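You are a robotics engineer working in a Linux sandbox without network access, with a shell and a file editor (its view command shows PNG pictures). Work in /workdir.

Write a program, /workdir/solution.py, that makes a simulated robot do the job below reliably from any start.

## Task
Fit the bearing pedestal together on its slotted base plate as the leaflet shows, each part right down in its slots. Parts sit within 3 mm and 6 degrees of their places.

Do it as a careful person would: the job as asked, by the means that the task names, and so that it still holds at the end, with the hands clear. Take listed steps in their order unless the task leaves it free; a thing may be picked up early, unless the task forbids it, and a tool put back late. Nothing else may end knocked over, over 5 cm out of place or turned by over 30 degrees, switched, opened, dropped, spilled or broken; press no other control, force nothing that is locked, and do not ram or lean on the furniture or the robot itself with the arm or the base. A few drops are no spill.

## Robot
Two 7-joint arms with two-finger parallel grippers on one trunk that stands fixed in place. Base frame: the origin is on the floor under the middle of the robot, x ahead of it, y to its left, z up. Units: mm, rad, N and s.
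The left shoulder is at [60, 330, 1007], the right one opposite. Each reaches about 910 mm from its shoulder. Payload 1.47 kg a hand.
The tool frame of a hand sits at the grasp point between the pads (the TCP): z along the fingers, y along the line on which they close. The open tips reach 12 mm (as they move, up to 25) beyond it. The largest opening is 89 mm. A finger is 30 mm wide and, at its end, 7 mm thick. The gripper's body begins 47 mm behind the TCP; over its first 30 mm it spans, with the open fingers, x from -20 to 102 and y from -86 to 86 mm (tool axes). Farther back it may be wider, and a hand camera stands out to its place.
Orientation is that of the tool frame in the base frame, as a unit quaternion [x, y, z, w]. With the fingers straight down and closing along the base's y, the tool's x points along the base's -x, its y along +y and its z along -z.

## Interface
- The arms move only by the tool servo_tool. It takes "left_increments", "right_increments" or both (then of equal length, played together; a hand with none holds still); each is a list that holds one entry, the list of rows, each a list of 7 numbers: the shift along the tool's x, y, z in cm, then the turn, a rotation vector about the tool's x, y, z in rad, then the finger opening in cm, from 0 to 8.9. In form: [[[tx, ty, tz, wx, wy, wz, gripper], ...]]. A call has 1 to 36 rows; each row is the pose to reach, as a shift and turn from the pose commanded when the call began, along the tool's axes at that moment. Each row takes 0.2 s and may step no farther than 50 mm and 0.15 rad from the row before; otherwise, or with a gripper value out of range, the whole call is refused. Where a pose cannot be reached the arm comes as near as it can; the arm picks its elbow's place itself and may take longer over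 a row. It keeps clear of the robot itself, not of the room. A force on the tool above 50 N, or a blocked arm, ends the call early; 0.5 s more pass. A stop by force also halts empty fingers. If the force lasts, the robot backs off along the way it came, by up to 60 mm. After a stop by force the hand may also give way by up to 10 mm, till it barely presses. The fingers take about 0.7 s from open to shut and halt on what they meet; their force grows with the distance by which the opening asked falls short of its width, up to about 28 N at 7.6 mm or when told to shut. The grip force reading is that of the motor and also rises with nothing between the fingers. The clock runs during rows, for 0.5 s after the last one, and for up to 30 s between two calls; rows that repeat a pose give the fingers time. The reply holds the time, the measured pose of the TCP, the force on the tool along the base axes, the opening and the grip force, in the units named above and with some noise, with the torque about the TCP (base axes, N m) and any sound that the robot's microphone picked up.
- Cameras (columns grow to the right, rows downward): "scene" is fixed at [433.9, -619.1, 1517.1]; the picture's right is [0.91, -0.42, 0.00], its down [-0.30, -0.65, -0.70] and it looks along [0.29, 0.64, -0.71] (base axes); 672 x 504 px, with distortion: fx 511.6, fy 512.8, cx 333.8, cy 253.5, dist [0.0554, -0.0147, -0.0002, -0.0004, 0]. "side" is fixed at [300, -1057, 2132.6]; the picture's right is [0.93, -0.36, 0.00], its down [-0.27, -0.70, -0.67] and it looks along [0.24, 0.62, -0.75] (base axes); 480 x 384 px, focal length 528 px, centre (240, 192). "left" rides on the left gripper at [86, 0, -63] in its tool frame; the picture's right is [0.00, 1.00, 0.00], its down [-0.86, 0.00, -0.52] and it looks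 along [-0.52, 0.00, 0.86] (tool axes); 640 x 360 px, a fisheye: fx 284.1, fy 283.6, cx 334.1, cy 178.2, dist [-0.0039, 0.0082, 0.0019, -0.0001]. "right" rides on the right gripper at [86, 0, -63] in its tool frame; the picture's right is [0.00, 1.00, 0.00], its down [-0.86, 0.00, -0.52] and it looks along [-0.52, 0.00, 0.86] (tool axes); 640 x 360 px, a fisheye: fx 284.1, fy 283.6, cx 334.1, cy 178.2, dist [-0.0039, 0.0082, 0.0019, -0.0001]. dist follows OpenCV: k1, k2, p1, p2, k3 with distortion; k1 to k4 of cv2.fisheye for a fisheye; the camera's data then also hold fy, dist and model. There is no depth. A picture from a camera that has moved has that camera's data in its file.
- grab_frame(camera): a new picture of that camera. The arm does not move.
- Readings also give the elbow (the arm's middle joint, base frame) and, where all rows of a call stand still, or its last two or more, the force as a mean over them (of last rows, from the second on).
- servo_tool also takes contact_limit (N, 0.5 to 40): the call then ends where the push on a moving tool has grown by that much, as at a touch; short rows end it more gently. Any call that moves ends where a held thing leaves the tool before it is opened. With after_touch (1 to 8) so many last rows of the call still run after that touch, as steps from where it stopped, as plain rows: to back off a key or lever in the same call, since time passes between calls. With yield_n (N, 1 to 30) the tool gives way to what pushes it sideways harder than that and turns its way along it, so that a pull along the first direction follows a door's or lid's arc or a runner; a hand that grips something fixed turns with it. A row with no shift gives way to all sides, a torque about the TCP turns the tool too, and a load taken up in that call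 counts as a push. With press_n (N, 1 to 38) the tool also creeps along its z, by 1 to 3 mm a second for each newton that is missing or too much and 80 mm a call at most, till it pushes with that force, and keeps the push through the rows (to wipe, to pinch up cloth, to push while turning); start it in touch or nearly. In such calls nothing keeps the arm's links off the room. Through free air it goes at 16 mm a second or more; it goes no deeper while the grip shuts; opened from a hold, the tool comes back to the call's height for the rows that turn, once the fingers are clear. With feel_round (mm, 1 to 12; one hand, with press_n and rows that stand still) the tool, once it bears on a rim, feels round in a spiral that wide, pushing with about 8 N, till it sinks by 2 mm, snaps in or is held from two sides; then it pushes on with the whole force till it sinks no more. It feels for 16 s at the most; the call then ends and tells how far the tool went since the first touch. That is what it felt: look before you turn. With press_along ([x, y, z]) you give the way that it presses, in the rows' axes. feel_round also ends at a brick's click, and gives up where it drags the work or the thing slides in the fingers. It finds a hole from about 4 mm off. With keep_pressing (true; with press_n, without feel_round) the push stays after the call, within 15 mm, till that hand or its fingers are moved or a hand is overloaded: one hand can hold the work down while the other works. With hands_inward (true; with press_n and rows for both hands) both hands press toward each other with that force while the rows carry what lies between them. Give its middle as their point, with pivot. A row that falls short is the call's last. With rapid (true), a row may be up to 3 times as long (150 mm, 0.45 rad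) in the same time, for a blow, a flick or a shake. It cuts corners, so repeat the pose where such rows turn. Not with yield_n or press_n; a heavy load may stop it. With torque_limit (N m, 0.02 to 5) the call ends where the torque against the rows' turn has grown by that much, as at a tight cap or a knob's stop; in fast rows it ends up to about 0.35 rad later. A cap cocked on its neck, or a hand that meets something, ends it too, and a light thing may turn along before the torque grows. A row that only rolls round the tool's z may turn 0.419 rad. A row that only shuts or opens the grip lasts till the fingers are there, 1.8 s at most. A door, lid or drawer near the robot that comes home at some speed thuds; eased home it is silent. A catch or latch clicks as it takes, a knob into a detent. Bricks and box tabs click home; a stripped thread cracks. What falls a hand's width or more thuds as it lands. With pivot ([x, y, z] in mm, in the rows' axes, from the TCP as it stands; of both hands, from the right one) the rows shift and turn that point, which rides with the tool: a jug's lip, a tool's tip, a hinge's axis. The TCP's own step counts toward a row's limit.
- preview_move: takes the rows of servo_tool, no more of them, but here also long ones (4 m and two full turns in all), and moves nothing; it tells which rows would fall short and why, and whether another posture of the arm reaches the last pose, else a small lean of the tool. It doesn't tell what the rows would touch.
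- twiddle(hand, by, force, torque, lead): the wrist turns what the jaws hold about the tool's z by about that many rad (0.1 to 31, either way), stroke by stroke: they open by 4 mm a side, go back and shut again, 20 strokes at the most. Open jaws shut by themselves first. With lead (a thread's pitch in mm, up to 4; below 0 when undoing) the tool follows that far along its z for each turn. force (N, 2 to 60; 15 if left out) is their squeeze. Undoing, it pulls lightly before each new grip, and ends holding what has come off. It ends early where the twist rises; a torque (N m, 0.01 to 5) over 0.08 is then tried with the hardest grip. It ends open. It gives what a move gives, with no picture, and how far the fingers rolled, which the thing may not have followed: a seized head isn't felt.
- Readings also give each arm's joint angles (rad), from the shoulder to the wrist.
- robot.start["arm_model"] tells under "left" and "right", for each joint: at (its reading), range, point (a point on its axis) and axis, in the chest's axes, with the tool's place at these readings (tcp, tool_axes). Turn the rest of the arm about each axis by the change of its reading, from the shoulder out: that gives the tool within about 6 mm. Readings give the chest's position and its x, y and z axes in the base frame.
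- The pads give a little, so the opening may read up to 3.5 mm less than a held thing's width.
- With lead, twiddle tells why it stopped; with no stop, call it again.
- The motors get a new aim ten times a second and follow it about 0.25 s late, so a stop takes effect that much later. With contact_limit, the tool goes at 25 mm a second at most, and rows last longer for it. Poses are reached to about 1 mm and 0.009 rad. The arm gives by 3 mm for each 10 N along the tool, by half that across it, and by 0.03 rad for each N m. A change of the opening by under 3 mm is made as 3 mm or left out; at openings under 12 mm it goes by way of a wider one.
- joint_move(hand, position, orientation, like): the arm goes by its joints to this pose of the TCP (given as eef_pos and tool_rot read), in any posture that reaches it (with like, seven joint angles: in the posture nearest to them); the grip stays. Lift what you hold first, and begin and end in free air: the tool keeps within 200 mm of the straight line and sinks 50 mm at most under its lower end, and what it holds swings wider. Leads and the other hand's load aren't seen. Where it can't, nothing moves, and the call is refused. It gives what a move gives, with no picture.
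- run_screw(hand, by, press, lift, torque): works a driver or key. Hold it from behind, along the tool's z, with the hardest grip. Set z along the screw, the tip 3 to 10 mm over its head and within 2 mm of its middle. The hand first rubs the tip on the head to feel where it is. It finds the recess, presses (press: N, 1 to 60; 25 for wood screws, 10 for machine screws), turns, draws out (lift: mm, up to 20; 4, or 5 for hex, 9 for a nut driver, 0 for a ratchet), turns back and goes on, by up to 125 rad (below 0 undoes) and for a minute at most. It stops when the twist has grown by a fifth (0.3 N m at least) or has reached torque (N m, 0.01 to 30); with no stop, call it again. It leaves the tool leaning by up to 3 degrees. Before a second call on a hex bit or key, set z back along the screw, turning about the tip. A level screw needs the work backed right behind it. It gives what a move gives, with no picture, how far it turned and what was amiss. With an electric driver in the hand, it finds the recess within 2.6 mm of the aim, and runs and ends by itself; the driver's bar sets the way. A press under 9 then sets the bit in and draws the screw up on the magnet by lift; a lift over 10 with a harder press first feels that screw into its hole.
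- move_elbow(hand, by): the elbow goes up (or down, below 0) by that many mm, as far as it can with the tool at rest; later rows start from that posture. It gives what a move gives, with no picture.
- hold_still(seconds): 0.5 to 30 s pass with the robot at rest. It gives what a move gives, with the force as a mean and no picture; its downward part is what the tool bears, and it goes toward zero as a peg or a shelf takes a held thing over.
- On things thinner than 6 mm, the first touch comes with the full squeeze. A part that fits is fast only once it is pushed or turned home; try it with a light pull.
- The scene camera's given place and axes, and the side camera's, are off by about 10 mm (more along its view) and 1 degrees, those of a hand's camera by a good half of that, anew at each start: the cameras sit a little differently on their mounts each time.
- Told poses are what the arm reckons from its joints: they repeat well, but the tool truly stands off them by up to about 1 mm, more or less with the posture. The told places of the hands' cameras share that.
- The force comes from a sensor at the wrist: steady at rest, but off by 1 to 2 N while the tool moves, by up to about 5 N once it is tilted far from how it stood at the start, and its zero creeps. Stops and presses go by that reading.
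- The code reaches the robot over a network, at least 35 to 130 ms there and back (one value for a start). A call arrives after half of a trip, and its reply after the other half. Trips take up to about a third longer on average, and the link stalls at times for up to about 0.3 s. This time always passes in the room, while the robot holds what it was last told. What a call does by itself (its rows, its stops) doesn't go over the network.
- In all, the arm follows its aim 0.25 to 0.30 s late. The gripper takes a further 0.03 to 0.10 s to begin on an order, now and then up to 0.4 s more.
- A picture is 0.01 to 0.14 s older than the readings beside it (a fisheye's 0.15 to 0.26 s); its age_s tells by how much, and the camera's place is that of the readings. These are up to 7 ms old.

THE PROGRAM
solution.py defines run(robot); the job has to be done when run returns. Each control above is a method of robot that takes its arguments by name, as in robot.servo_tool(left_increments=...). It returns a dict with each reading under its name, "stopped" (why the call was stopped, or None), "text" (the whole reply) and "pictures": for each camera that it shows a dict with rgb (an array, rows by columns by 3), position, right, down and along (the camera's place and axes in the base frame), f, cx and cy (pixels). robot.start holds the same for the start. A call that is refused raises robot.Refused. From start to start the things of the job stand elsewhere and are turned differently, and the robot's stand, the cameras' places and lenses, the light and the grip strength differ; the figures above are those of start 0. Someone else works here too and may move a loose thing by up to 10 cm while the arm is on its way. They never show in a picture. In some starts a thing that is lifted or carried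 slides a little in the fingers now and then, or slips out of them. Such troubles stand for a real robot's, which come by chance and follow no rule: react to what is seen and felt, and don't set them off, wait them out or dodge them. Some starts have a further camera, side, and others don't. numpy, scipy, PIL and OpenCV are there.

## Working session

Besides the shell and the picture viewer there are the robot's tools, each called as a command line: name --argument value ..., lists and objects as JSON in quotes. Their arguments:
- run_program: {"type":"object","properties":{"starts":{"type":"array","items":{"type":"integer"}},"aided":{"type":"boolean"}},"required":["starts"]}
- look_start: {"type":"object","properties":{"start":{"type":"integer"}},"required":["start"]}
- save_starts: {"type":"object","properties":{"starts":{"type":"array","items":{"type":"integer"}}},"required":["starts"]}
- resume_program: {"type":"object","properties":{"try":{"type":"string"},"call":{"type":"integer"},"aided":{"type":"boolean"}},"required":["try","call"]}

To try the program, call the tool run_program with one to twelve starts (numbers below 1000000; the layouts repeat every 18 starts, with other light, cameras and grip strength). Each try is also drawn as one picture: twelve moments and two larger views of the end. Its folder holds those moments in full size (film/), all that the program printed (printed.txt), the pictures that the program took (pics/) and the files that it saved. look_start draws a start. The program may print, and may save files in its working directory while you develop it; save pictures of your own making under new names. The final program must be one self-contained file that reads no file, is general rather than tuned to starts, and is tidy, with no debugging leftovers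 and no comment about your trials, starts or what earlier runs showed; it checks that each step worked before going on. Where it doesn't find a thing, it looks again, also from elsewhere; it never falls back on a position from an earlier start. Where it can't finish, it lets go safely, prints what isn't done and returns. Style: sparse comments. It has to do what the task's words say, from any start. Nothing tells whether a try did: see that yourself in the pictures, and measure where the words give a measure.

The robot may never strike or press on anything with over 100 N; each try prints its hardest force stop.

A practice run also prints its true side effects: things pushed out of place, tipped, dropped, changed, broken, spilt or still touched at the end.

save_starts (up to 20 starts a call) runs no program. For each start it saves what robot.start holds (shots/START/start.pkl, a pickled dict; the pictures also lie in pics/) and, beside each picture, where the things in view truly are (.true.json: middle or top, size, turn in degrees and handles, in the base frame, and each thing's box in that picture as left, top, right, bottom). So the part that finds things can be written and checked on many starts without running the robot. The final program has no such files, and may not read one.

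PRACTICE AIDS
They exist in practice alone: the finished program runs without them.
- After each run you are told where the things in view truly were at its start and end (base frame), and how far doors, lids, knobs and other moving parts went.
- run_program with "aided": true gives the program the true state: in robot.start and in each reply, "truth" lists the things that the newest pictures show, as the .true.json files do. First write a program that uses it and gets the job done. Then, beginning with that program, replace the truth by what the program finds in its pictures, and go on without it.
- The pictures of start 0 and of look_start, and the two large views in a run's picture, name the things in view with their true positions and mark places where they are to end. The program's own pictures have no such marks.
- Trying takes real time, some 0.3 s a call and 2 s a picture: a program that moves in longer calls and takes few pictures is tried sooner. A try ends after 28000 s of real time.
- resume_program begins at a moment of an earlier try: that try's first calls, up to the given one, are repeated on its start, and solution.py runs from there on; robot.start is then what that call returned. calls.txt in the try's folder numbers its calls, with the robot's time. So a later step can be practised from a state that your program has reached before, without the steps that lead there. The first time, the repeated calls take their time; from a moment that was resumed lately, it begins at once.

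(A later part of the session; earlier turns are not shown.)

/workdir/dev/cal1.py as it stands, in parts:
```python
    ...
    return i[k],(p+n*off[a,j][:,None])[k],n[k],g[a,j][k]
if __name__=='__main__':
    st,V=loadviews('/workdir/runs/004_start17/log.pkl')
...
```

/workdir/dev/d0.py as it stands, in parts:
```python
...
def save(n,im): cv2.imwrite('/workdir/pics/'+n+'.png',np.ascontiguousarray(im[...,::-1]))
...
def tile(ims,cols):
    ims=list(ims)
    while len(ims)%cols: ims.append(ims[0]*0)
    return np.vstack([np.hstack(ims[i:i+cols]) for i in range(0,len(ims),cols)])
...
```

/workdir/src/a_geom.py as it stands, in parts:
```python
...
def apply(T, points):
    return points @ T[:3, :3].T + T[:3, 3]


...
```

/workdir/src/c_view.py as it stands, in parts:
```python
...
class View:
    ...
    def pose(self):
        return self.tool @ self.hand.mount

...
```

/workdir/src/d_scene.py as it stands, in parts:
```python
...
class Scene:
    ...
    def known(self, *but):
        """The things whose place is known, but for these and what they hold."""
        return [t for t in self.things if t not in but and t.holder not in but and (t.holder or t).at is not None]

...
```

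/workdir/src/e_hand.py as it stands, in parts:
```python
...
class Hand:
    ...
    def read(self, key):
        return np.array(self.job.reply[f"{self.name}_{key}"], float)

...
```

```bash
cd /workdir; cat src/b_parts.py; cat src/c_view.py
```

```text
# ---------------------------------------------------------------- the parts, their boards and the gripper

def plate(outline, holes=()):
    return Shape(Prism(outline, -2.5, 2.5, holes, UPRIGHT), step=2.5)


def tab(x, length):
    return [(x - length / 2, 0), (x - length / 2, -7), (x + length / 2, -7), (x + length / 2, 0)]


def fourfold(make):
    return [make(a, b) for a in (1, -1) for b in (1, -1)]


BASE = Shape(Prism(rect(0, 0, 260, 160), -8, 0, [
    rect(116, 0, 5.6, 24.6), rect(-116, 0, 5.6, 24.6),
    *fourfold(lambda a, b: rect(47 * a, 19 * b, 24.6, 5.6)),
    *fourfold(lambda a, b: rect(24 * a, 40 * b, 5.6, 18.6)),
    *fourfold(lambda a, b: rect(70 * a, 46 * b, 5.6, 18.6)),
    *fourfold(lambda a, b: arc(108 * a, 58 * b, 6.6, 16))]), step=4)
WEB = plate(mirrored([*tab(47, 24), (90, 0), (90, 60), (72.9, 60), (72.9, 29.7), (67.1, 29.7), (67.1, 60),
                      (56, 60), (56, 67), (38, 67), (38, 60)]))
RIB = plate(mirrored([(16.1, 0), (16.1, 30.3), (21.9, 30.3), (21.9, 0), *tab(46, 18), (65, 0), (65, 14), (29, 60)]))
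GUSSET = plate([(-18, 0), *tab(0, 18), (25, 0), (25, 12), (-8, 50), (-18, 50)])
LUG = plate([(-22, 0), *tab(0, 24), (22, 0), *arc(0, 30, 22, 17, 0, np.pi)], [arc(0, 31, 8.5, 16)])
TOP = Shape(Prism(rect(0, 0, 156, 58), -8, 0, [
    arc(47, 0, 8.4, 20), arc(-47, 0, 8.4, 20), *fourfold(lambda a, b: rect(47 * a, 19 * b, 18.8, 5.8))]))
BOSS = Shape(Prism(arc(0, 0, 13), 0, 18, [arc(0, 0, 5, 16)]), Prism(arc(0, 0, 8, 16), -5.6, 0),
             Prism(arc(0, 0, 6.6, 12), -7, -5.6))
LARGE_BOARD = Shape(Prism(rect(0, 0, 230, 170), -18, 0, [arc(30, -52, 8.5, 16), arc(85, -52, 8.5, 16)]), step=5)
SMALL_BOARD = Shape(Prism(rect(0, 0, 230, 150), -18, 0), step=5)
REST = Shape(Prism(rect(66, 0, 16, 70), -16, 0), Prism(rect(-66, 0, 16, 70), -16, 0), Prism(rect(0, 0, 116, 16), -16, -7))
REST_OUTLINE = mirrored([(58, -8), (58, -35), (74, -35), (74, 35), (58, 35), (58, 8)])
LEAFLET = Shape(Prism([(0, 0), (130, 0), (130, 265)], -210, 210, place=UPRIGHT), step=12)

NOMINAL_MOUNT = frame((86.1, 0, -63.4), rot(Y, -0.5437) @ rot(Z, np.pi / 2))


def tip_depth(opening):
    return np.interp(opening, [0, 12, 26, 40, 58, 70, 89], [23.6, 24.3, 24.4, 23.3, 20.6, 17.6, 11.6])


def finger_boxes(opening):
    tip, inner = tip_depth(opening), opening / 2
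    right = [((-15, inner, tip - 39), (15, inner + 7, tip)),
             ((-8, inner + 7, tip - 39), (8, inner + 14, tip - 9)),
             ((-14, inner + 1, tip - 52), (14, inner + 22, tip - 39)),
             ((-13, inner - 5, -47), (13, inner + 46, tip - 52))]
    flip = np.array([1, -1, 1])
    boxes = [(np.array(a, float), np.array(b, float)) for a, b in right]
    boxes += [(a * flip, b * flip) for a, b in boxes]
    return [(np.minimum(a, b), np.maximum(a, b)) for a, b in boxes]


# ---------------------------------------------------------------- pictures

def lookup(image, uv):
    return cv2.remap(image, np.float32(uv), None, cv2.INTER_LINEAR)


def edge_gaps(image):
    """For each of eight directions, how many pixels away the next edge is."""
    image = cv2.GaussianBlur(image, (0, 0), 0.8)
    gx, gy = (cv2.Sobel(image, cv2.CV_32F, *d) for d in ((1, 0), (0, 1)))
    edges = cv2.Canny(gx.astype(np.int16), gy.astype(np.int16), 18, 36, L2gradient=True) > 0
    turn = np.arctan2(2 * (gx * gy).sum(2), (gx * gx - gy * gy).sum(2))
    return np.array([cv2.distanceTransform(np.uint8(~edges | (np.cos(turn - k * np.pi / 4) < 0.75)), cv2.DIST_L2, 3)
                     for k in range(8)]).clip(0, 30).astype(np.float16)


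def direction(u, v):
    return np.round(np.arctan2(v, u) * 8 / np.pi).astype(int) % 8


class View:
    """A hand camera's picture, with the pose of the tool and the opening when it was taken."""

    def __init__(self, picture, tcp, opening, hand):
        self.picture, self.opening, self.hand = picture, opening, hand
        axes = square(np.c_[picture["right"], picture["down"], picture["along"]])
        self.tool = frame(tcp, axes @ NOMINAL_MOUNT[:3, :3].T)
        self.image = np.asarray(picture["rgb"], np.float32)
        self.linear = (self.image / 255) ** 2.2
        self.height, self.width = self.linear.shape[:2]

    @property
    def pose(self):
        return self.tool @ self.hand.mount

    def project(self, points):
        c = self.picture
        q = apply(inv(self.pose), points)
        r = np.hypot(q[..., 0], q[..., 1]) + 1e-9
        angle = np.minimum(np.arctan2(r, q[..., 2]), 1.6)
        scale = angle * np.polyval([*c["dist"][3::-1], 1], angle ** 2) / r
        return q[..., :2] * scale[..., None] * [c["f"], c["fy"]] + [c["cx"], c["cy"]]

    def mask(self):
        """0 at the rim of the picture, 1 on the fingers, 2 elsewhere."""
        v, u = np.mgrid[:self.height, :self.width]
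        fingers = np.zeros(u.shape, np.uint8)
        for low, high in finger_boxes(self.opening):
            corners = np.array(list(itertools.product(*zip(low - 1.0, high + 1.0))))
            hull = cv2.convexHull(self.project(apply(self.tool, corners)).round().astype(np.int32))
            cv2.fillConvexPoly(fingers, hull, 1)
        mask = (np.hypot(u - self.picture["cx"], v - self.picture["cy"]) < 1.08 * self.picture["f"]) * (2 - fingers)
        mask[:3] = mask[-3:] = mask[:, :3] = mask[:, -3:] = 0
        return mask

    def clear(self, uv, before_fingers=0):
        i = np.clip(uv + 0.5, 0, [self.width - 1, self.height - 1]).astype(int)
        return self.mask[i[..., 1], i[..., 0]] + before_fingers >= 2

    def shows(self, points):
        x, y, z = apply(inv(self.tool), points).T
        return self.clear(self.project(points), (x > 15.5) & (z < 100) & (np.abs(y) < self.opening / 2 + 3))

    def outlines(self):
        return edge_gaps(self.image)

    def stuff(self):
        """Three layers that tell where the picture has the colour of the table's top, of wood and of steel."""
        logs = np.log(cv2.GaussianBlur(self.image, (0, 0), 1.0) + 4)
        tint = logs[..., ::2] - logs[..., 1:2]
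        lit = tint[self.image.max(2) > 40]
        tint -= np.median(lit[lit[:, 0] < np.percentile(lit[:, 0], 30)], 0)
        bare, blue = np.linalg.norm(tint, axis=2) < 0.13, tint[..., 1] > 0
        return np.float32(np.dstack([bare, ~bare & ~blue, ~bare & blue]))

    def trace(self, shape, pose, others=()):
        """The shape's edge points that can be seen, their pixels, and the normals there."""
        e, eye = shape.edges, apply(inv(pose), self.pose[:3, 3])
        sight = unit(eye - e[:, :3])
        one, two = (sight * e[:, 6:9]).sum(1), (sight * e[:, 9:12]).sum(1)
        e = e[(np.maximum(one, two) > 0) & ((e[:, 12] == 0) | (one * two < 0))]
        e = e[self.shows(apply(pose, e[:, :3]))]
        lifted = e[:, :3] + 0.4 * (e[:, 6:9] + e[:, 9:12])
        seen = ~shape.hides(lifted, eye)
        lifted = apply(pose, lifted)
        for other, at in others:
            if seen.any():
                seen[seen] = ~other.hides(apply(inv(at), lifted[seen]), apply(inv(at), self.pose[:3, 3]))
        e = e[seen]
        uv = self.project(apply(pose, e[:, :3]))
        along = self.project(apply(pose, e[:, :3] + e[:, 3:6])) - uv
        long = np.linalg.norm(along, axis=1) * np.linalg.norm(e[:, :3] - eye, axis=1) > 0.15 * self.picture["f"]
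        return e[long, :3], uv[long], unit(along[long, ::-1] * [1, -1])

    def crossings(self, uv, normal, reach):
        """Offsets along the normals at which the picture has an edge, and each edge's contrast."""
        s = np.arange(-reach - 1, reach + 1.1, 0.5)
        line = uv[:, None] + s[:, None] * normal[:, None]
        side = (normal[:, ::-1] * [1, -1])[:, None]
        profile = sum(cv2.remap(self.linear, np.float32(line + k * side), None, cv2.INTER_CUBIC) for k in (-1, 0, 1)) / 3
        slope = np.linalg.norm(profile[:, 2:] - profile[:, :-2], axis=2)
        a, b, c = slope[:, :-2], slope[:, 1:-1], slope[:, 2:]
        contrast = b / (np.linalg.norm(profile[:, 2:-2], axis=2) + 0.01) ** 0.55
        offset = s[2:-2] + 0.25 * (a - c) / np.minimum(a - 2 * b + c, -1e-9)
        peak = (b >= a) & (b > c) & (contrast > 0.02)
        return np.where(peak, offset, 99.0), np.where(peak, contrast, 0.0)

    def slopes(self, points, pose):
        """How the pixels move with a small twist of the pose."""
        steps = np.r_[0.1, 0.1, 0.1, 1e-3, 1e-3, 1e-3]
        uv = self.project(apply(pose, points))
        return np.stack([(self.project(apply(pose @ twist(d), points)) - uv) / s
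                         for d, s in zip(np.diag(steps), steps)], -1)


class Fit:
    """A pose, the share of the shape's visible edge points that lie on edges there, and how many are visible."""

    def __init__(self, pose, share=0.0, count=0):
        self.pose, self.share, self.count = pose, share, count
        self.merit = (share - 0.25) * np.sqrt(count)


def agreement(shape, pose, views, others=()):
    hits = []
    for view in views:
        _, uv, normal = view.trace(shape, pose, others)
        u, v = np.round(uv).astype(int).T
        hits.extend(view.outlines[direction(*normal.T), v, u] < 1.2)
    return Fit(pose, np.mean(hits), len(hits)) if len(hits) >= 12 else Fit(pose)


def search(shape, pose, views, spans, others=(), cell=1.5, keep=1):
    """The poses on a grid of twists (half widths in spans) whose edges lie best on the pictures' edges."""
    arms = [np.linalg.norm(np.cross(shape.points, axis), axis=1).max() for axis in (X, Y, Z)]
    steps = cell * np.r_[1, 1, 1, 1.4 / np.array(arms)]
    axes = [np.arange(-round(w / s), round(w / s) + 1) * s for w, s in zip(spans, steps)]
    grid = np.stack(np.meshgrid(*axes, indexing="ij"), -1).reshape(-1, 6)
    turns = Rotation.from_rotvec(grid[:, 3:]).as_matrix()
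    score, total = np.zeros(len(grid)), 0
    for view in views:
        points, _, normal = view.trace(shape, pose, others)
        if len(points) < 8:
            continue
        some = np.random.default_rng(0).permutation(len(points))[:120]
        points, normal = points[some], normal[some]
        way = direction(*normal.T)
        blur = max(1.2, 0.7 * cell * view.picture["f"] / np.linalg.norm(view.pose[:3, 3] - pose[:3, 3]))
        for part in np.array_split(np.arange(len(grid)), 1 + len(grid) // 2000):
            uv = view.project(apply(pose, points @ turns[part].transpose(0, 2, 1) + grid[part, None, :3]))
            i = np.clip(uv + 0.5, 0, [view.width - 1, view.height - 1]).astype(int)
            gap = view.outlines[way, i[..., 1], i[..., 0]].astype(np.float32)
            score[part] += np.exp(-0.5 * (gap / blur) ** 2).sum(1)
        total += len(points)
    score -= 1e-4 * max(total, 1) * np.linalg.norm(grid / steps, axis=1)
    block = score.reshape([len(a) for a in axes])
    peaks = np.flatnonzero(block == ndimage.maximum_filter(block, 3))
    return [pose @ twist(grid[i]) for i in peaks[np.argsort(-score[peaks])[:keep]]]


def fit(shape, pose, views, slack, others=(), reaches=(4, 2.5, 1.5), prior=None):
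    """Draws the shape's edges onto the pictures' edges; slack is how far each twist from the prior may go."""
    prior = pose if prior is None else prior
    stiffness = np.diag(1 / np.square(slack))
    for reach in reaches:
        rows = []
        for view in views:
            points, uv, normal = view.trace(shape, pose, others)
            if len(points):
                rows.append((np.einsum("ni,nij->nj", normal, view.slopes(points, pose)), *view.crossings(uv, normal, reach)))
        if sum(len(r[0]) for r in rows) < 12:
            return Fit(pose)
        J, offsets, contrast = (np.concatenate(r) for r in zip(*rows))
        trust = contrast / (contrast + 0.08)
        away, d, n = untwist(inv(prior) @ pose), np.zeros(6), np.arange(len(J))
        for width in np.geomspace(reach * 0.6, max(0.3, reach * 0.2), 8):
            miss = offsets - (J @ d)[:, None]
            weights = trust / (1 + (miss / width) ** 2) ** 2
            best = weights.argmax(1)
            miss, w = miss[n, best], weights[n, best]
            weight = J.T @ (J * w[:, None])
            d += np.linalg.solve(weight + stiffness, J.T @ (w * miss) - stiffness @ (away + d))
        pose = pose @ twist(d)
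    return agreement(shape, pose, views, others)


class Chart:
    """The table from above, put together from several views."""
    CELL, MARGIN = 2.5, 100
    BARE, WOOD, STEEL = 8, 9, 10

    def __init__(self, views, table):
        self.views, self.table, self.levels = views, table, {}
        self.grid = np.stack(np.meshgrid(np.arange(300, 1100, self.CELL), np.arange(-720, 800, self.CELL), indexing="ij"), -1)

    def level(self, height):
        """At this height above the table: eight layers of edges by their direction, and the three colours."""
        if height not in self.levels:
            points = np.dstack([self.grid, np.full(self.grid.shape[:2], self.table + height)])
            total, seen = 0.0, 1e-3
            for view in self.views:
                sight, uv = view.pose[:3, 3] - points, view.project(points)
                weight = np.float32(view.clear(uv) * sight[..., 2] ** 4 * 1e5 / (sight ** 2).sum(-1) ** 3)
                weight = cv2.erode(weight, np.ones((3, 3), np.uint8))
                edges = np.exp(-0.5 * (np.float32(edge_gaps(lookup(view.image, uv))) / 1.2) ** 2)
                total = total + np.r_[edges, lookup(view.stuff, uv).transpose(2, 0, 1)] * weight
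                seen = seen + weight
            self.levels[height] = total / seen
        return self.levels[height]

    def outline(self):
        _, labels = cv2.connectedComponents(cv2.erode(np.uint8(self.level(0)[self.BARE] > 0.6), np.ones((5, 5), np.uint8)))
        large = np.flatnonzero(np.bincount(labels.ravel())[1:] > 0.02 * labels.size) + 1
        return cv2.convexHull(np.float32(self.grid[np.isin(labels, large)]))[:, 0]

    def relief(self, placed):
        """How high these shapes stand above the table at each cell."""
        heights = np.zeros(self.grid.shape[:2], np.float32)
        solids = [apply(pose @ p.place, np.array([(*xy, z) for xy in p.loops[0] for z in (p.low, p.high)]))
                  for shape, pose in placed for p in shape.prisms]
        for points in sorted(solids, key=lambda p: p[:, 2].max()):
            cells = np.round((points[:, :2] - self.grid[0, 0]) / self.CELL).astype(np.int32)[:, ::-1]
            cv2.fillConvexPoly(heights, cv2.convexHull(cells.copy()), points[:, 2].max() - self.table)
        return heights

    def match(self, loops, height, filling, yaws, keep):
        """Poses at this height at which the closed outlines lie on edges and the first one holds the filling."""
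        edges = Prism(loops[0], 0, 1, loops[1:]).edges(4.0)
        edges = edges[edges[:, 8] > 0.5]
        edges = edges[np.linspace(0, len(edges) - 1, min(len(edges), 120)).astype(int)]
        inner = np.array([p for p in np.random.default_rng(0).uniform(loops[0].min(0), loops[0].max(0), (80, 2))
                          if cv2.pointPolygonTest(np.float32(loops[0]), tuple(p), False) > 0])[:30]
        layers = np.pad(np.float32([*self.level(height)[:8], filling]), [(0, 0), (self.MARGIN,) * 2, (self.MARGIN,) * 2])
        rows, columns = filling.shape
        best, turn = np.zeros((2, rows, columns), np.float32)

        def mean(channels, points):
            total = np.zeros((rows, columns), np.float32)
            for k, (i, j) in zip(channels, np.round(points / self.CELL).astype(int) + self.MARGIN):
                total += layers[k, i:i + rows, j:j + columns]
            return total / len(points)

        for yaw in yaws:
            R = rot(Z, yaw)[:2, :2]
            normals = edges[:, 9:11] @ R.T
            score = mean(direction(normals[:, 1], normals[:, 0]), edges[:, :2] @ R.T) * mean([8] * len(inner), inner @ R.T) ** 2
            turn[score > best] = yaw
            best = np.maximum(best, score)
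        peaks = np.argwhere((best == ndimage.maximum_filter(best, 9)) & (best > 0.03))
        peaks = peaks[np.argsort(-best[tuple(peaks.T)])[:keep]]
        return [flat(*self.grid[i, j], self.table + height, turn[i, j]) for i, j in peaks]
```

```bash
cd /workdir; cat src/d_scene.py; cat src/e_hand.py
```

```text
# ---------------------------------------------------------------- the things on the table

FLAT_SLACK = [10, 10, 1.5, 0.004, 0.004, 0.05]
FREE_SLACK = [10, 10, 10, 0.3, 0.3, 0.2]
HALF_TURN = flat(0, 0, 0, np.pi)
LYING = frame(R=rot(Y, np.pi / 2)) @ frame(-5.5 * Z)


class Thing:
    def __init__(self, name, shape, at=None, holder=None):
        self.name, self.shape, self.at, self.holder = name, shape, at, holder

    @property
    def pose(self):
        return self.at if self.holder is None else self.holder.pose @ self.at

    def put(self, pose, holder=None):
        self.at, self.holder = pose if holder is None else inv(holder.pose) @ pose, holder


class Scene:
    def __init__(self):
        self.table, self.outline = 740.0, None
        self.base, self.top = Thing("base plate", BASE), Thing("top plate", TOP)
        self.large, self.small = Thing("large board", LARGE_BOARD), Thing("small board", SMALL_BOARD)
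        self.rest, self.leaflet = Thing("plate rest", REST), Thing("leaflet", LEAFLET)
        self.bosses = [Thing("boss", BOSS), Thing("boss", BOSS)]
        quarter = np.pi / 2
        self.things = [
            self.base, self.large, self.small, self.rest, self.leaflet, self.top, *self.bosses,
            *(Thing("web", WEB, flat(0, y, 0), self.large) for y in (58, 8)),
            *(Thing("lug", LUG, flat(x, -52, 0, quarter), self.large) for x in (-80, -30)),
            *(Thing("rib", RIB, flat(x, 0, 0, quarter), self.small) for x in (-92, -40)),
            *(Thing("gusset", GUSSET, flat(x, 40 * s, 0, s * quarter), self.small) for x in (20, 80) for s in (1, -1))]

    def parts(self, holder):
        return [t for t in self.things if t.holder is holder]

    def whole(self, thing):
        return Group([(thing.shape, np.eye(4)), *((part.shape, part.at) for part in self.parts(thing))])

    def known(self, *but):
        """The things whose place is known, but for these and what they hold."""
        return [t for t in self.things if t not in but and t.holder not in but and (t.holder or t).at is not None]

    def around(self, *but):
        return [(t.shape, t.pose) for t in self.known(*but)]

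    def gap(self, points, things, table=True):
        """How far each point is from the table and these things."""
        gaps = points[..., 2] - self.table if table else np.full(points.shape[:-1], np.inf)
        for thing in things:
            local = apply(inv(thing.pose), points)
            near = (np.abs(local - thing.shape.middle) < thing.shape.half + 70).all(-1)
            if near.any():
                gaps[near] = np.minimum(gaps[near], thing.shape.distance(local[near]))
        return gaps

    def on_table(self, xy):
        """How far inside the table's rim these places are."""
        inward = unit(np.roll(self.outline, -1, 0) - self.outline) @ [[0, 1], [-1, 0]]
        return (xy @ inward.T - (self.outline * inward).sum(1)).min(-1)

    def match(self, thing, pose, views, spans, slack, cell=1.5):
        shape, others = self.whole(thing), self.around(thing)
        return fit(shape, search(shape, pose, views, spans, others, cell)[0], views, slack, others)

    def best_views(self, views, pose, count):
        """The nearest views of this place, all by one hand."""
        def remoteness(view):
            sight = view.pose[:3, 3] - pose[:3, 3]
            return np.linalg.norm(sight) / unit(sight)[2]

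        corners = pose[:3, 3] + np.c_[rect(0, 0, 24, 24), np.zeros(4)]
        views = sorted((v for v in views if v.shows(corners).all()), key=remoteness)
        by_hand = [[v for v in views if v.hand is hand][:count] for hand in dict.fromkeys(v.hand for v in views)]
        return max(by_hand, key=lambda some: sum(1 / remoteness(v) for v in some), default=[])

    def guesses(self, thing, chart):
        half, loops = np.radians(np.arange(0, 180, 2.5)), thing.shape.prisms[0].loops
        inside = self.on_table(chart.grid) > -40
        if thing is not self.leaflet and self.leaflet.at is not None:
            x, y = ((chart.grid - self.leaflet.at[:2, 3]) @ self.leaflet.at[:2, :2]).transpose(2, 0, 1)
            inside &= (x < -4) | (np.abs(y) > 215 + 0.5 * x)

        def match(outlines, height, colour, yaws, keep, allowed=True, anyway=0):
            return chart.match(outlines, height, chart.level(height)[colour] * inside * allowed + anyway, yaws, keep)

        if thing is self.leaflet:
            return match([rect(10, 0, 20, 420)], 0, Chart.STEEL, np.radians(np.arange(-45, 46, 1.5)), 6)
        if thing is self.base:
            return match(loops, 8, Chart.STEEL, half, 3)
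        if thing in (self.large, self.small):
            return [shifted(pose, Z) @ turn for pose in match(loops[:1], 17, Chart.WOOD, half, 3) for turn in (np.eye(4), HALF_TURN)]
        if thing is self.top:
            return [pose for height in (8, 17, 25) for pose in match(loops, height, Chart.STEEL, half, 2)]
        relief = chart.relief(self.around(thing))
        if thing is self.rest:
            under_top = chart.relief([(t.shape, t.pose) for t in self.known() if t is self.top]) > 0
            return [shifted(pose, -Z) for pose in match([REST_OUTLINE], 17, Chart.WOOD, half, 4, relief == 0, 0.7 * under_top)]
        found = []
        for ground, lower, upper in ((0, 17, 25), (8, 17, 33), (18, 33, 43)):
            free = ndimage.binary_erosion(np.abs(relief - ground) < 3)
            found += [shifted(pose, -18 * Z) for pose in match(loops, upper, Chart.STEEL, [0.0], 4, free)]
            found += [flat(*pose[:2, 3], self.table + ground + 13, yaw) @ LYING for yaw in 2 * half[::9]
                      for pose in match(loops[:1], lower, Chart.STEEL, [0.0], 2, free)]
        return found

    def settle(self, thing, pose, views, span):
        """Fits the thing to the views, starting within span of this pose."""
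        if thing is self.top:
            return self.match(thing, pose, views, [span, span, 5, 0.42, 0.18, 0.05], FREE_SLACK, 2.5)
        if thing.shape is not BOSS:
            return self.match(thing, pose, views, [span, span, 0, 0, 0, 0.05], FLAT_SLACK, 2.0)
        if pose[2, 2] > 0.5:
            return self.match(thing, pose, views, [span, span, 0, 0, 0, 0], [5, 5, 1, 0.02, 0.02, 0.01])
        return self.match(thing, pose, views, [0, span, span, 0.4, 0, 0], [1, 5, 5, 0.3, 0.02, 0.01])

    def find(self, thing, chart):
        """Looks for the thing all over the chart; tells whether it is there."""
        span = 5 if thing in (self.top, *self.bosses) else 10
        fits = [self.settle(thing, pose, self.best_views(chart.views, pose, 3), span) for pose in self.guesses(thing, chart)]
        best = max(fits, key=lambda f: f.merit, default=Fit(None))
        self.fits = fits
        found = best.share > 0.45 and best.count > (50 if thing is self.leaflet else 110)
        if found:
            thing.put(best.pose)
        return found


# ---------------------------------------------------------------- the arms

class Trouble(Exception):
    """A step did not work."""


def pointing(azimuth, lean=0.0):
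    """Fingers down with the camera behind them as seen along the azimuth, then leaned that way."""
    return rot(Z, azimuth) @ rot(Y, -lean) @ np.diag([-1.0, 1.0, -1.0])


def viewpoint(target, distance, azimuth, elevation):
    R = pointing(azimuth, np.radians(58.85 - elevation))
    return frame(target - R @ apply(NOMINAL_MOUNT, distance * Z), R)


class Chain:
    def __init__(self, start, name):
        model, origin, axes = start["arm_model"][name], np.array(start["chest position"]), np.array(start["chest axes"])
        self.at = np.array(model["at"])
        self.low, self.high = np.array(model["range"]).T
        self.points, self.axes = np.array(model["point"]) @ axes + origin, unit(np.array(model["axis"]) @ axes)
        self.tool = frame(np.array(model["tcp"]) @ axes + origin, square((np.array(model["tool_axes"]) @ axes).T))
        self.sense = np.sign(self.axes[0, 2])

    def forward(self, q):
        R, t = np.tile(np.eye(3), (len(q), 1, 1)), np.zeros((len(q), 3))
        points, axes = [], []
        for point, axis, angle in zip(self.points, self.axes, (q - self.at).T[..., None, None]):
            points.append(R @ point + t)
            axes.append(R @ axis)
            K = np.cross(np.eye(3), axis)
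            R = R + np.sin(angle) * (R @ K) + (1 - np.cos(angle)) * (R @ (K @ K))
            t = points[-1] - R @ point
        T = np.tile(np.eye(4), (len(q), 1, 1))
        T[:, :3, :3], T[:, :3, 3] = R, t
        return T @ self.tool, np.stack(points, 1), np.stack(axes, 1)

    def refine(self, poses, q, rounds=25):
        for _ in range(rounds):
            T, points, axes = self.forward(q)
            D = poses[:, :3, :3] @ T[:, :3, :3].transpose(0, 2, 1)
            turn = Rotation.from_quat(np.c_[D[:, 2, 1] - D[:, 1, 2], D[:, 0, 2] - D[:, 2, 0], D[:, 1, 0] - D[:, 0, 1],
                                            1.000001 + np.trace(D, axis1=1, axis2=2)]).as_rotvec()
            error = np.c_[(poses[:, :3, 3] - T[:, :3, 3]) / 300, turn]
            J = np.concatenate([np.cross(axes, T[:, None, :3, 3] - points) / 300, axes], 2)
            step = (J @ np.linalg.solve(J.transpose(0, 2, 1) @ J + 1e-3 * np.eye(6), error[..., None]))[..., 0]
            q = q + step / np.maximum(1, np.abs(step).max(1, keepdims=True) / 0.5)
            q[:, 6] = (q[:, 6] + np.pi) % (2 * np.pi) - np.pi
            q[:, 3] = np.maximum(q[:, 3], 0.6)
        return q, np.linalg.norm(error, axis=1) * 300

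    def strain(self, q):
        room = np.minimum(q - self.low, self.high - q).min(1)
        cost = (0.5 * q[:, 2] ** 2 + 0.1 * q[:, 4] ** 2 + 8 * np.maximum(0, 1.1 - q[:, 3]) ** 2
                + 12 * np.maximum(0, 0.45 - room) ** 2 + 2 * np.maximum(0, 0.4 - q[:, 5]) ** 2)
        return np.where((room > 0.1) & (np.abs(q[:, 2]) < 1.3), cost, np.inf)

    def solve(self, poses):
        """An elbow-up posture for each pose, and its strain: infinite where the pose is out of reach."""
        poses = np.reshape(poses, (-1, 4, 4))
        q, cost = np.zeros((len(poses), 7)), np.full(len(poses), np.inf)
        out = poses[:, :3, 3] - 247 * poses[:, :3, 2] - self.points[0]
        along = (unit(out) * poses[:, :3, 2]).sum(1)
        near = (np.linalg.norm(out, axis=1) * along) ** 2 + (
            np.linalg.norm(out, axis=1) * np.sqrt(1 - along ** 2) - 76) ** 2 < 650 ** 2
        bearing = np.arctan2(out[:, 1], out[:, 0])
        for swing in (0.0, 0.45, -0.45, 0.9, -0.9):
            todo = np.flatnonzero(near & (cost > 0.5 * swing ** 2 + 0.1))
            if len(todo):
                seeds = np.tile([0, 0.5, swing, 1.5, 0, 1.0, 0], (len(todo), 1))
                seeds[:, 0] = self.sense * bearing[todo] - 0.7 * swing
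                seeds[:, 6] = np.arctan2(poses[todo, 1, 0], poses[todo, 0, 0]) - bearing[todo]
                seeds[:, 6] *= -self.sense
                found, error = self.refine(poses[todo], seeds)
                strain = np.where(error < 0.3, self.strain(found), np.inf)
                better = strain < cost[todo]
                q[todo[better]], cost[todo[better]] = found[better], strain[better]
        return q, cost


class Hand:
    def __init__(self, job, name):
        self.job, self.name = job, name
        self.chain = Chain(job.robot.start, name)
        self.mount = NOMINAL_MOUNT
        self.aim, self.order = self.tool, 89.0
        self.load = None

    def read(self, key):
        return np.array(self.job.reply[f"{self.name}_{key}"], float)

    @property
    def tool(self):
        return frame(self.read("eef_pos"), Rotation.from_quat(self.read("tool_rot")).as_matrix())

    @property
    def opening(self):
        return float(self.read("grip_width"))

    @property
    def joints(self):
        return self.read("joint angles")

    def swing(self, pose, like):
        reply = self.job.call("joint_move", hand=self.name, position=pose[:3, 3].tolist(), like=like.tolist(),
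                              orientation=Rotation.from_matrix(pose[:3, :3]).as_quat().tolist())
        self.aim = self.tool if reply["stopped"] else pose
        return reply["stopped"]

    def follow(self, poses, opening=None, **options):
        """One servo call through these poses; tells why it stopped early, if it did."""
        self.order = self.order if opening is None else float(opening)
        rows = [[*(untwist(inv(self.aim) @ p) / [10, 10, 10, 1, 1, 1]).tolist(), self.order / 10] for p in poses]
        reply = self.job.call("servo_tool", **{f"{self.name}_increments": [rows]}, **options)
        self.aim = self.tool if reply["stopped"] or "press_n" in options else poses[-1]
        return reply["stopped"]

    def slide(self, pose, opening=None, step=30.0, **options):
        way = untwist(inv(self.aim) @ pose)
        count = int(np.clip(np.ceil(max(np.linalg.norm(way[:3]) / step, np.linalg.norm(way[3:]) / 0.12)), 1, 35))
        poses = [self.aim @ twist(way * (i + 1) / count) for i in range(count)]
        return self.follow(poses + poses[-1:], opening, **options)

    def grip(self, opening):
        self.follow([self.aim] * 4, opening)

    def look(self):
        picture = self.job.robot.grab_frame(camera=self.name)["pictures"][self.name]
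        return View(picture, self.read("eef_pos"), self.opening, self)
```

```bash
cd /workdir; cat dev/d0.py; echo -----; cat dev/t4.py; echo -----; cat dev/x_common.py; echo ----; cat dev/x1.py; echo ----; cat dev/surv.py; echo ---; cat dev/x3.py
```

```text
import pickle,glob,json,time,sys
for f in('a_geom','b_parts','c_view','d_scene'): exec(open(f'/workdir/src/{f}.py').read())
class H:
    def __init__(s,x=np.zeros(6)): s.mount=NOMINAL_MOUNT@twist(x)
def loadviews(path,hands):
    st,log=pickle.load(open(path,'rb')); V=[]; last=st
    for n,k,r in log:
        if 'left_eef_pos' in r: last=r
        if n=='grab_frame' and k['camera'] in hands:
            h=k['camera']; v=View(r['pictures'][h],last[h+'_eef_pos'],last[h+'_grip_width'],hands[h]); v.name=h; v.r=last; v.truth=r.get('truth'); V.append(v)
    return st,V
def save(n,im): cv2.imwrite('/workdir/pics/'+n+'.png',np.ascontiguousarray(im[...,::-1]))
def draw(v,items,s=2,others=None,crop=None):
    im=cv2.resize(np.asarray(v.picture['rgb']),None,fx=s,fy=s,interpolation=cv2.INTER_CUBIC); allp=[]
    for k,(sh,T) in enumerate(items):
        P,uv,n=v.trace(sh,T,[o for o in (others if others is not None else items) if o[1] is not T])
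        if not len(P): continue
        off,c=v.crossings(uv,n,1.5); ok=np.abs(off).min(1)<.7; allp.append(uv)
        for p,o in zip(uv,ok): cv2.circle(im,tuple(int(x) for x in ((p+.5)*s-.5)*8),8,(0,255,0) if o else (255,0,0),-1,cv2.LINE_AA,3)
    if crop and allp:
        c=(np.vstack(allp).min(0)+np.vstack(allp).max(0))/2*s
        im=cv2.getRectSubPix(im,crop,(float(int(c[0])),float(int(c[1]))))
    return im
def tile(ims,cols):
    ims=list(ims)
    while len(ims)%cols: ims.append(ims[0]*0)
    return np.vstack([np.hstack(ims[i:i+cols]) for i in range(0,len(ims),cols)])
def show(T): return f"{T[:3,3].round(2)} yaw {np.degrees(heading(T)):.2f} up {np.degrees(T[2,:2]).round(2)}"
def ortho(v,T,w,h,s=4):
    U,W=np.meshgrid((np.arange(int(w*s))+.5)/s-w/2,h/2-(np.arange(int(h*s))+.5)/s)
    uv=v.project(apply(T,np.stack([U,W,0*U],-1))).astype(np.float32)
    return cv2.remap(np.asarray(v.picture['rgb']),uv[...,0],uv[...,1],cv2.INTER_CUBIC)
np.set_printoptions(suppress=True,linewidth=160)
def survey(k,hands=None):
    hands=hands or {h:H() for h in HANDS}
    out,truth=pickle.load(open(glob.glob(f'/workdir/runs/00[78]_start{k}/views.pkl')[0],'rb'))
    V=[]
    for tag,h,p,tcp,op,q in out:
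        v=View(p,tcp,op,hands[h]); v.tag,v.name=tag,h; V.append(v)
    return V,truth,hands
-----
exec(open('/workdir/dev/d0.py').read())
def err(T,t,sym=180):
    return float(np.hypot(*(T[:2,3]-t['centre'][:2])).round()),round((np.degrees(heading(T))-t['yaw']+sym/2)%sym-sym/2)
def calib(V,hand,B):
    V=[v for v in V if v.hand is hand and v.tag=='cal']; F=[fit(BASE,search(BASE,B,[v],[15,15,12,0,0,.06],cell=3)[0],[v],[20,20,20,.05,.05,.05],reaches=(7,4,2.5,1.5)) for v in V]
    res=lambda z:np.r_[np.ravel([untwist(inv(B@twist(z[6:]))@v.pose@twist(z[:6])@inv(v.pose)@f.pose)*[1,1,1,150,150,150] for v,f in zip(V,F)]),z[:6]*[.03,.03,.03,15,15,15],z[8]*.3]
    r=least_squares(res,np.zeros(12)); hand.mount=hand.mount@twist(r.x[:6]); return r.fun.std().round(2)
for k in map(int,sys.argv[1:]):
    V,t,h=survey(k); t0=time.time(); O=[v for v in V if v.tag=='over']
    S=Scene(); tr=lambda n:[x for x in t if n in x['name']]
    B=flat(*tr('slotted')[0]['centre'][:2],748,np.radians(tr('slotted')[0]['yaw'])); s=f'{k} cal {[float(calib(V,x,B)) for x in h.values()]}'
    c=Chart(V,740.); S.outline=c.outline()
    for th,n,sym in((S.leaflet,'leaflet',90),(S.base,'slotted',180),(S.large,'large',360),(S.small,'small',360),(S.top,'top plate',180),(S.rest,'rest',180),(S.bosses[0],'boss',1),(S.bosses[1],'boss',1)):
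        ok=S.find(th,c); F=sorted(S.fits,key=lambda f:-f.merit)
        if ok and F[0].share>.65 and True: continue
        s+=f'\n   {n} {ok} '
        if F:
            T=F[0].pose
            if th is S.leaflet: T=T@frame((96,0,0))
            if th.shape is BOSS: T=T@frame((0,0,5.5))
            s+=f'{min([err(T,x,sym) for x in tr(n)],default=None)} tilt {np.degrees(np.arccos(T[2,2])).round()} z {T[2,3]:.0f} '+' '.join(f'{f.share:.2f}/{f.count}'+('*' if np.linalg.norm(f.pose[:3,3]-F[0].pose[:3,3])<6 else '') for f in F[:4])
    print(s,round(time.time()-t0,1),flush=True)
    pickle.dump(([x.at for x in S.things[:8]],S.outline),open(f'/workdir/dev/scene{k}.pkl','wb'))
-----
import pickle
np.set_printoptions(suppress=True,linewidth=160,precision=2)
def show(T): return f"{T[:3,3].round(2)} yaw {np.degrees(heading(T)):.2f} up {np.degrees(T[2,:2]).round(2)}"
class XJob:
    def __init__(s,robot):
        s.robot=robot; s.reply=robot.start; s.hands={h:Hand(s,h) for h in HANDS}; s.views=[]; s.log=open('log.txt','w')
        s.truth={}
        for t in robot.start.get('truth',[]): s.truth.setdefault(t['name'],[]).append(t)
    def call(s,n,**k):
        s.reply=getattr(s.robot,n)(**k); print(n,{a:b for a,b in k.items() if 'incr' not in a},'\n',s.reply['text'],file=s.log,flush=True); return s.reply
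    def go(s,h,T):
        q,c=h.chain.solve(T); assert np.isfinite(c[0]),'no ik'
        return h.swing(T,q[0])
    def look(s,h,tag=''):
        s.call('hold_still',seconds=.5); v=h.look(); s.views.append((tag,h.name,v.picture,h.read('eef_pos'),h.opening,h.mount)); return v
    def dump(s): pickle.dump(s.views,open('views.pkl','wb'))
    def state(s,h,tag):
        print(tag,'|',s.reply['stopped'],'| err',untwist(inv(h.aim)@h.tool)*[1,1,1,57.3,57.3,57.3],'z',h.tool[2,3].round(1),'F',h.read('wrist_force'),'M',h.read('moment'),'w',h.opening,h.read('grip_force'))
    def calibrate(s,h,B):
        c=B[:3,3]; sh=h.chain.points[0]; b=np.arctan2(c[1]-sh[1],c[0]-sh[0]); V=[];F=[]
        for az in(-135,-45,45,135):
            C=np.array([viewpoint(c,d,b+np.radians(az+da),el) for el in(70,60,50,40) for d in(250,290) for da in(0,20,-20)])
            q,cost=h.chain.solve(C); cost=cost+np.arange(len(C))*.05
            if np.isfinite(cost.min()):
                s.go(h,C[cost.argmin()]); v=s.look(h,'cal'); T=search(BASE,B,[v],[12,12,0,0,0,.03],cell=2)[0]
                V.append(v); F.append(fit(BASE,T,[v],[20,20,20,.05,.05,.05]))
        def res(z):
            return np.r_[np.ravel([untwist(inv(B@twist(z[6:]))@v.pose@twist(z[:6])@inv(v.pose)@f.pose)*[1,1,1,150,150,150] for v,f in zip(V,F)]),z[:6]*[.03,.03,.03,15,15,15]]
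        r=least_squares(res,np.zeros(12)); h.mount=h.mount@twist(r.x[:6])
        print('cal',h.name,[round(f.share,2) for f in F],r.x[:3],r.fun[:-6].std().round(2),show(B@twist(r.x[6:])))
        return B@twist(r.x[6:])
def tpose(t,dz): return flat(*t['centre'][:2],t['centre'][2]+dz,np.radians(t['yaw']))
DOWN=np.diag([-1.,1,-1])
----
def run(robot):
    j=XJob(robot); h=j.hands['left']
    j.go(j.hands['right'],frame((380,-520,1030),pointing(.3)))
    B=j.calibrate(h,tpose(j.truth['slotted base plate'][0],4))
    webs=sorted(j.truth['long web plate'],key=lambda t:t['centre'][0])
    for k,(t,side) in enumerate(zip(webs,(1,-1))):
        W=tpose(t,-30)
        goal=B@flat(0,19*side,0)
        best=None
        for flip in(0,np.pi):
            for f2 in(0,np.pi):
                G=flat(0,0,0,flip)@frame((0,0,60-30+24.3),DOWN)
                q,c=h.chain.solve(np.array([W@G,goal@flat(0,0,0,f2)@G]))
                if best is None or c.sum()<best[0]: best=c.sum(),G,f2
        _,G,f2=best
        j.go(h,shifted(W@G,[0,0,130])); h.slide(shifted(W@G,[0,0,60]),28)
        v=j.look(h,'hover'); T=search(WEB,W,[v],[4,4,0,0,0,.02],cell=1)[0]; f=fit(WEB,T,[v],[3,3,.5,.02,.003,.03]); print('web',show(f.pose),f.share,f.count); W=f.pose
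        W=flat(*W[:3,3],heading(W))
        h.slide(W@G,contact_limit=8); j.state(h,'down')
        v=j.look(h,'at')
        h.grip(0); j.state(h,'shut'); grip=inv(h.tool)@W; print('grip',untwist(G@grip))
        grip=inv(G)@twist(untwist(G@grip)*[1,0,1,0,1,0])
        h.slide(shifted(h.aim,[0,0,12]),step=4); j.state(h,'up12')
        h.slide(shifted(h.aim,[0,0,130])); j.state(h,'up')
        v=j.look(h,'held')
        goal=B@flat(0,19*side,0,f2)
        j.go(h,shifted(goal@inv(grip),[0,0,140])); j.state(h,'over')
        h.slide(shifted(goal@inv(grip),[0,0,12])); v=j.look(h,'above'); j.state(h,'above')
        f=fit(BASE,B,[v],[2,2,.5,.003,.003,.01],others=[(WEB,v.tool@grip)]); print('base',show(f.pose),f.share,f.count)
        f2_=fit(WEB,v.tool@grip,[v],[1,.5,1,.01,.02,.01]); print('held',untwist(inv(v.tool@grip)@f2_.pose),f2_.share,f2_.count)
        B=f.pose; goal=B@flat(0,19*side,0,f2)
        h.slide(shifted(goal@inv(grip),[0,0,2]),step=1,contact_limit=3); j.state(h,'touch'); print('rel',untwist(inv(goal)@h.tool@grip)*[1,1,1,57.3,57.3,57.3])
        h.follow([h.aim]*2,press_n=12,feel_round=3); j.state(h,'felt'); print(j.reply['text'][:400]); print('rel',untwist(inv(goal)@h.tool@grip)*[1,1,1,57.3,57.3,57.3])
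        v=j.look(h,'in'); j.state(h,'in')
        h.grip(20); j.state(h,'open')
        h.slide(shifted(h.aim,[0,0,130])); v=j.look(h,'after')
    j.dump()
----
import pickle
class Job:
    def __init__(s,robot):
        s.robot=robot; s.reply=robot.start; s.hands={h:Hand(s,h) for h in HANDS}
    def call(s,n,**k):
        s.reply=getattr(s.robot,n)(**k); return s.reply
def run(robot):
    j=Job(robot); out=[]; truth={}
    for t in robot.start['truth']: truth[t['name'],tuple(t['centre'])]=t
    base=[t for t in truth.values() if t['name'].startswith('slotted')][0]
    def go(h,T):
        q,c=h.chain.solve(T)
        if not np.isfinite(c[0]): print('no ik',h.name,T[:3,3].round()); return False
        try: st=h.swing(T,q[0])
        except robot.Refused as e: print('refused',h.name,T[:3,3].round(),e); return False
        if st or np.abs(h.joints-q[0]).max()>.1: print(h.name,st,h.joints,q[0].round(2))
        return True
    def shot(h,tag):
        j.call('hold_still',seconds=.5)
        g=robot.grab_frame(camera=h.name); out.append((tag,h.name,g['pictures'][h.name],h.read('eef_pos'),h.opening,h.joints))
        for t in g['truth']: truth[t['name'],tuple(t['centre'])]=t
    park=lambda s:frame((380,s*520,1030),pointing(-s*.3))
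    go(j.hands['right'],park(-1))
    for h,s in((j.hands['left'],1),(j.hands['right'],-1)):
        for tg,d,az,el in(((620,s*380),370,-s*25,72),((600,s*60),370,s*10,72),((600,s*250),340,180,80)):
            if go(h,viewpoint(np.array([*tg,750.]),d,np.radians(az),el)): shot(h,'over')
        c=np.array(base['centre']); b=np.arctan2(c[1]-s*330,c[0]-60)
        for az in(-135,-45,45,135):
            C=np.array([viewpoint(c,d,b+np.radians(az+da),el) for el in(70,60,50,40) for d in(250,290) for da in(0,20,-20)])
            q,cost=h.chain.solve(C); cost=cost+np.arange(len(C))*.05
            if np.isfinite(cost.min()) and go(h,C[cost.argmin()]): shot(h,'cal')
        go(h,park(s))
    pickle.dump((out,list(truth.values())),open('views.pkl','wb'))
    print(len(out),'views')
---
def run(robot):
    j=XJob(robot); h=j.hands['right']
    j.go(j.hands['left'],frame((380,520,1030),pointing(-.3)))
    B=j.calibrate(h,flat(506,55,748,np.radians(13)))
    webs=[flat(0,19,0),flat(0,-19,0)]
    ASM=Group([(BASE,np.eye(4))]+[(WEB,w) for w in webs])
    W=flat(599,-150,758,np.radians(-25)); goal=flat(70,0,0,np.pi/2)
    best=None
    for flip in(0,np.pi):
        for f2 in(0,np.pi):
            G=flat(0,0,0,flip)@frame((0,0,36+24.3),DOWN)
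            q,c=h.chain.solve(np.array([W@G,B@goal@flat(0,0,0,f2)@G]))
            if best is None or c.sum()<best[0]: best=c.sum(),G,f2
    _,G,f2=best; goal=goal@flat(0,0,0,f2)
    j.go(h,shifted(W@G,[0,0,130])); h.slide(shifted(W@G,[0,0,50]),22)
    v=j.look(h,'hover'); T=search(RIB,W,[v],[4,4,0,0,0,.02],cell=1)[0]; f=fit(RIB,T,[v],[3,3,.5,.002,.003,.03]); print('rib',show(f.pose),f.share,f.count); W=f.pose
    h.slide(W@G,contact_limit=8); h.grip(0); j.state(h,'shut'); grip=inv(h.tool)@W; print('grip',untwist(G@grip))
    grip=inv(G)@twist(untwist(G@grip)*[1,0,1,0,1,0])
    h.slide(shifted(h.aim,[0,0,12]),step=4); h.slide(shifted(h.aim,[0,0,130])); j.state(h,'up')
    j.go(h,shifted(B@goal@inv(grip),[0,0,150]))
    h.slide(shifted(B@goal@inv(grip),[0,0,66])); v=j.look(h,'above')
    T=search(ASM,B,[v],[4,4,0,0,0,.02],cell=1,others=[(RIB,v.tool@grip)])[0]
    f=fit(ASM,T,[v],[2,2,.5,.003,.003,.01],others=[(RIB,v.tool@grip)]); print('base',show(f.pose),f.share,f.count); B=f.pose
    f=fit(RIB,v.tool@grip,[v],[1,.5,1,.005,.02,.005]); print('held',untwist(inv(v.tool@grip)@f.pose),f.share,f.count); grip=inv(v.tool)@f.pose
    rel=lambda:untwist(inv(B@goal)@h.tool@grip)*[1,1,1,57.3,57.3,57.3]
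    at=lambda x,y,z:B@goal@frame((x,y,z))@inv(grip)
    for dx in(0,-.5,.5,-1,1,-1.5,1.5,-2.5,2.5):
        h.slide(at(dx,0,63)); a=rel(); st=h.slide(at(dx,0,55),step=1,contact_limit=2.5); print('dx',dx,bool(st),a[:3],rel(),h.read('wrist_force'))
        h.slide(shifted(h.aim,[0,0,63-rel()[2]]),step=3)
    for k in range(6):
        h.slide(at(0,0,63))
        if not h.slide(at(0,0,36),step=2,contact_limit=2.5): break
    else: print('not in'); j.dump(); return
    j.look(h,'mid')
    for dy in(0,-.5,.5,-1,1,-1.5,1.5,-2.5,2.5):
        h.slide(at(0,dy,33)); a=rel(); st=h.slide(at(0,dy,25),step=1,contact_limit=2.5); print('dy',dy,bool(st),a[:3],rel(),h.read('wrist_force'))
        h.slide(shifted(h.aim,[0,0,33-rel()[2]]),step=3)
    for k in range(6):
        h.slide(at(0,0,33)); st=h.slide(at(0,0,-1),step=2,contact_limit=4); print('down',bool(st),rel())
        if rel()[2]<20: break
    h.follow([h.aim]*8,press_n=10); print('press',rel(),h.read('wrist_force'))
    j.look(h,'in'); h.grip(20); h.slide(shifted(h.aim,[0,0,100])); j.look(h,'after')
    j.dump()
```

View /workdir/start0/pics/000_scene.png

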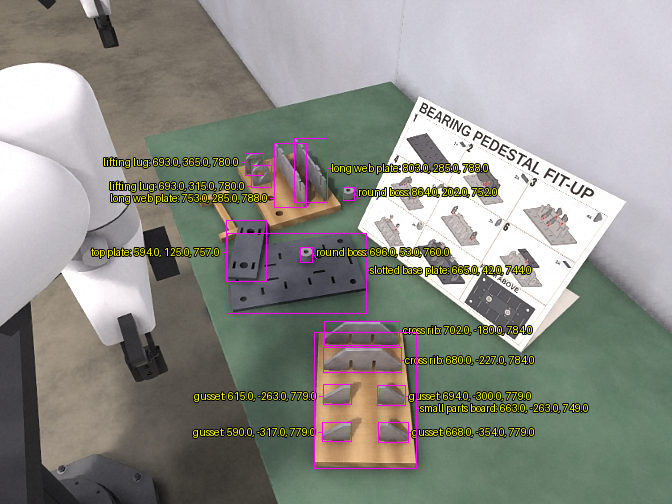

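```bash
cd /workdir; cat > dev/lay.py <<'EOF'
exec(open('/workdir/dev/d0.py').read())
def load(k):
    S=Scene(); ats,S.outline=pickle.load(open(f'/workdir/dev/scene{k}.pkl','rb'))
    for t,a in zip(S.things,ats): t.at=a
    return S
def plan_view(S,label='',s=.4,extra=()):
    im=np.full((int(700*s),int(1400*s),3),255,np.uint8)
    px=lambda p:np.c_[(750-p[:,1])*s,(1050-p[:,0])*s]
    cv2.fillPoly(im,[px(S.outline).astype(np.int32)],(205,230,205))
    for y in(330,-330):
        cv2.circle(im,tuple(px(np.array([[60,y]]))[0].astype(int).tolist()),int(718*s),(200,200,255),1)
    for t in sorted(S.known(),key=lambda t:apply(t.pose,t.shape.points)[:,2].max()):
        for p in t.shape.prisms:
            P=apply(t.pose@p.place,np.array([(*xy,z) for xy in p.loops[0] for z in(p.low,p.high)]))
            col={'base plate':(90,90,110),'top plate':(40,40,200),'boss':(255,0,0),'leaflet':(230,230,230)}.get(t.name,(220,170,90) if 'board' in t.name or 'rest' in t.name else (0,0,0))
            cv2.fillConvexPoly(im,cv2.convexHull((px(P)*16).astype(np.int32)),col,cv2.LINE_AA,4)
    for P,col in extra:
        for p in px(P): cv2.circle(im,(int(p[0]),int(p[1])),1,col,-1)
    cv2.putText(im,label,(5,18),0,.6,(0,0,0),1)
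    return im
if __name__=='__main__' and sys.argv[0].endswith('lay.py'):
    save('lay',tile([plan_view(load(k),str(k)) for k in range(18)],3))
EOF
python dev/lay.py
```

```text
(no output)
```

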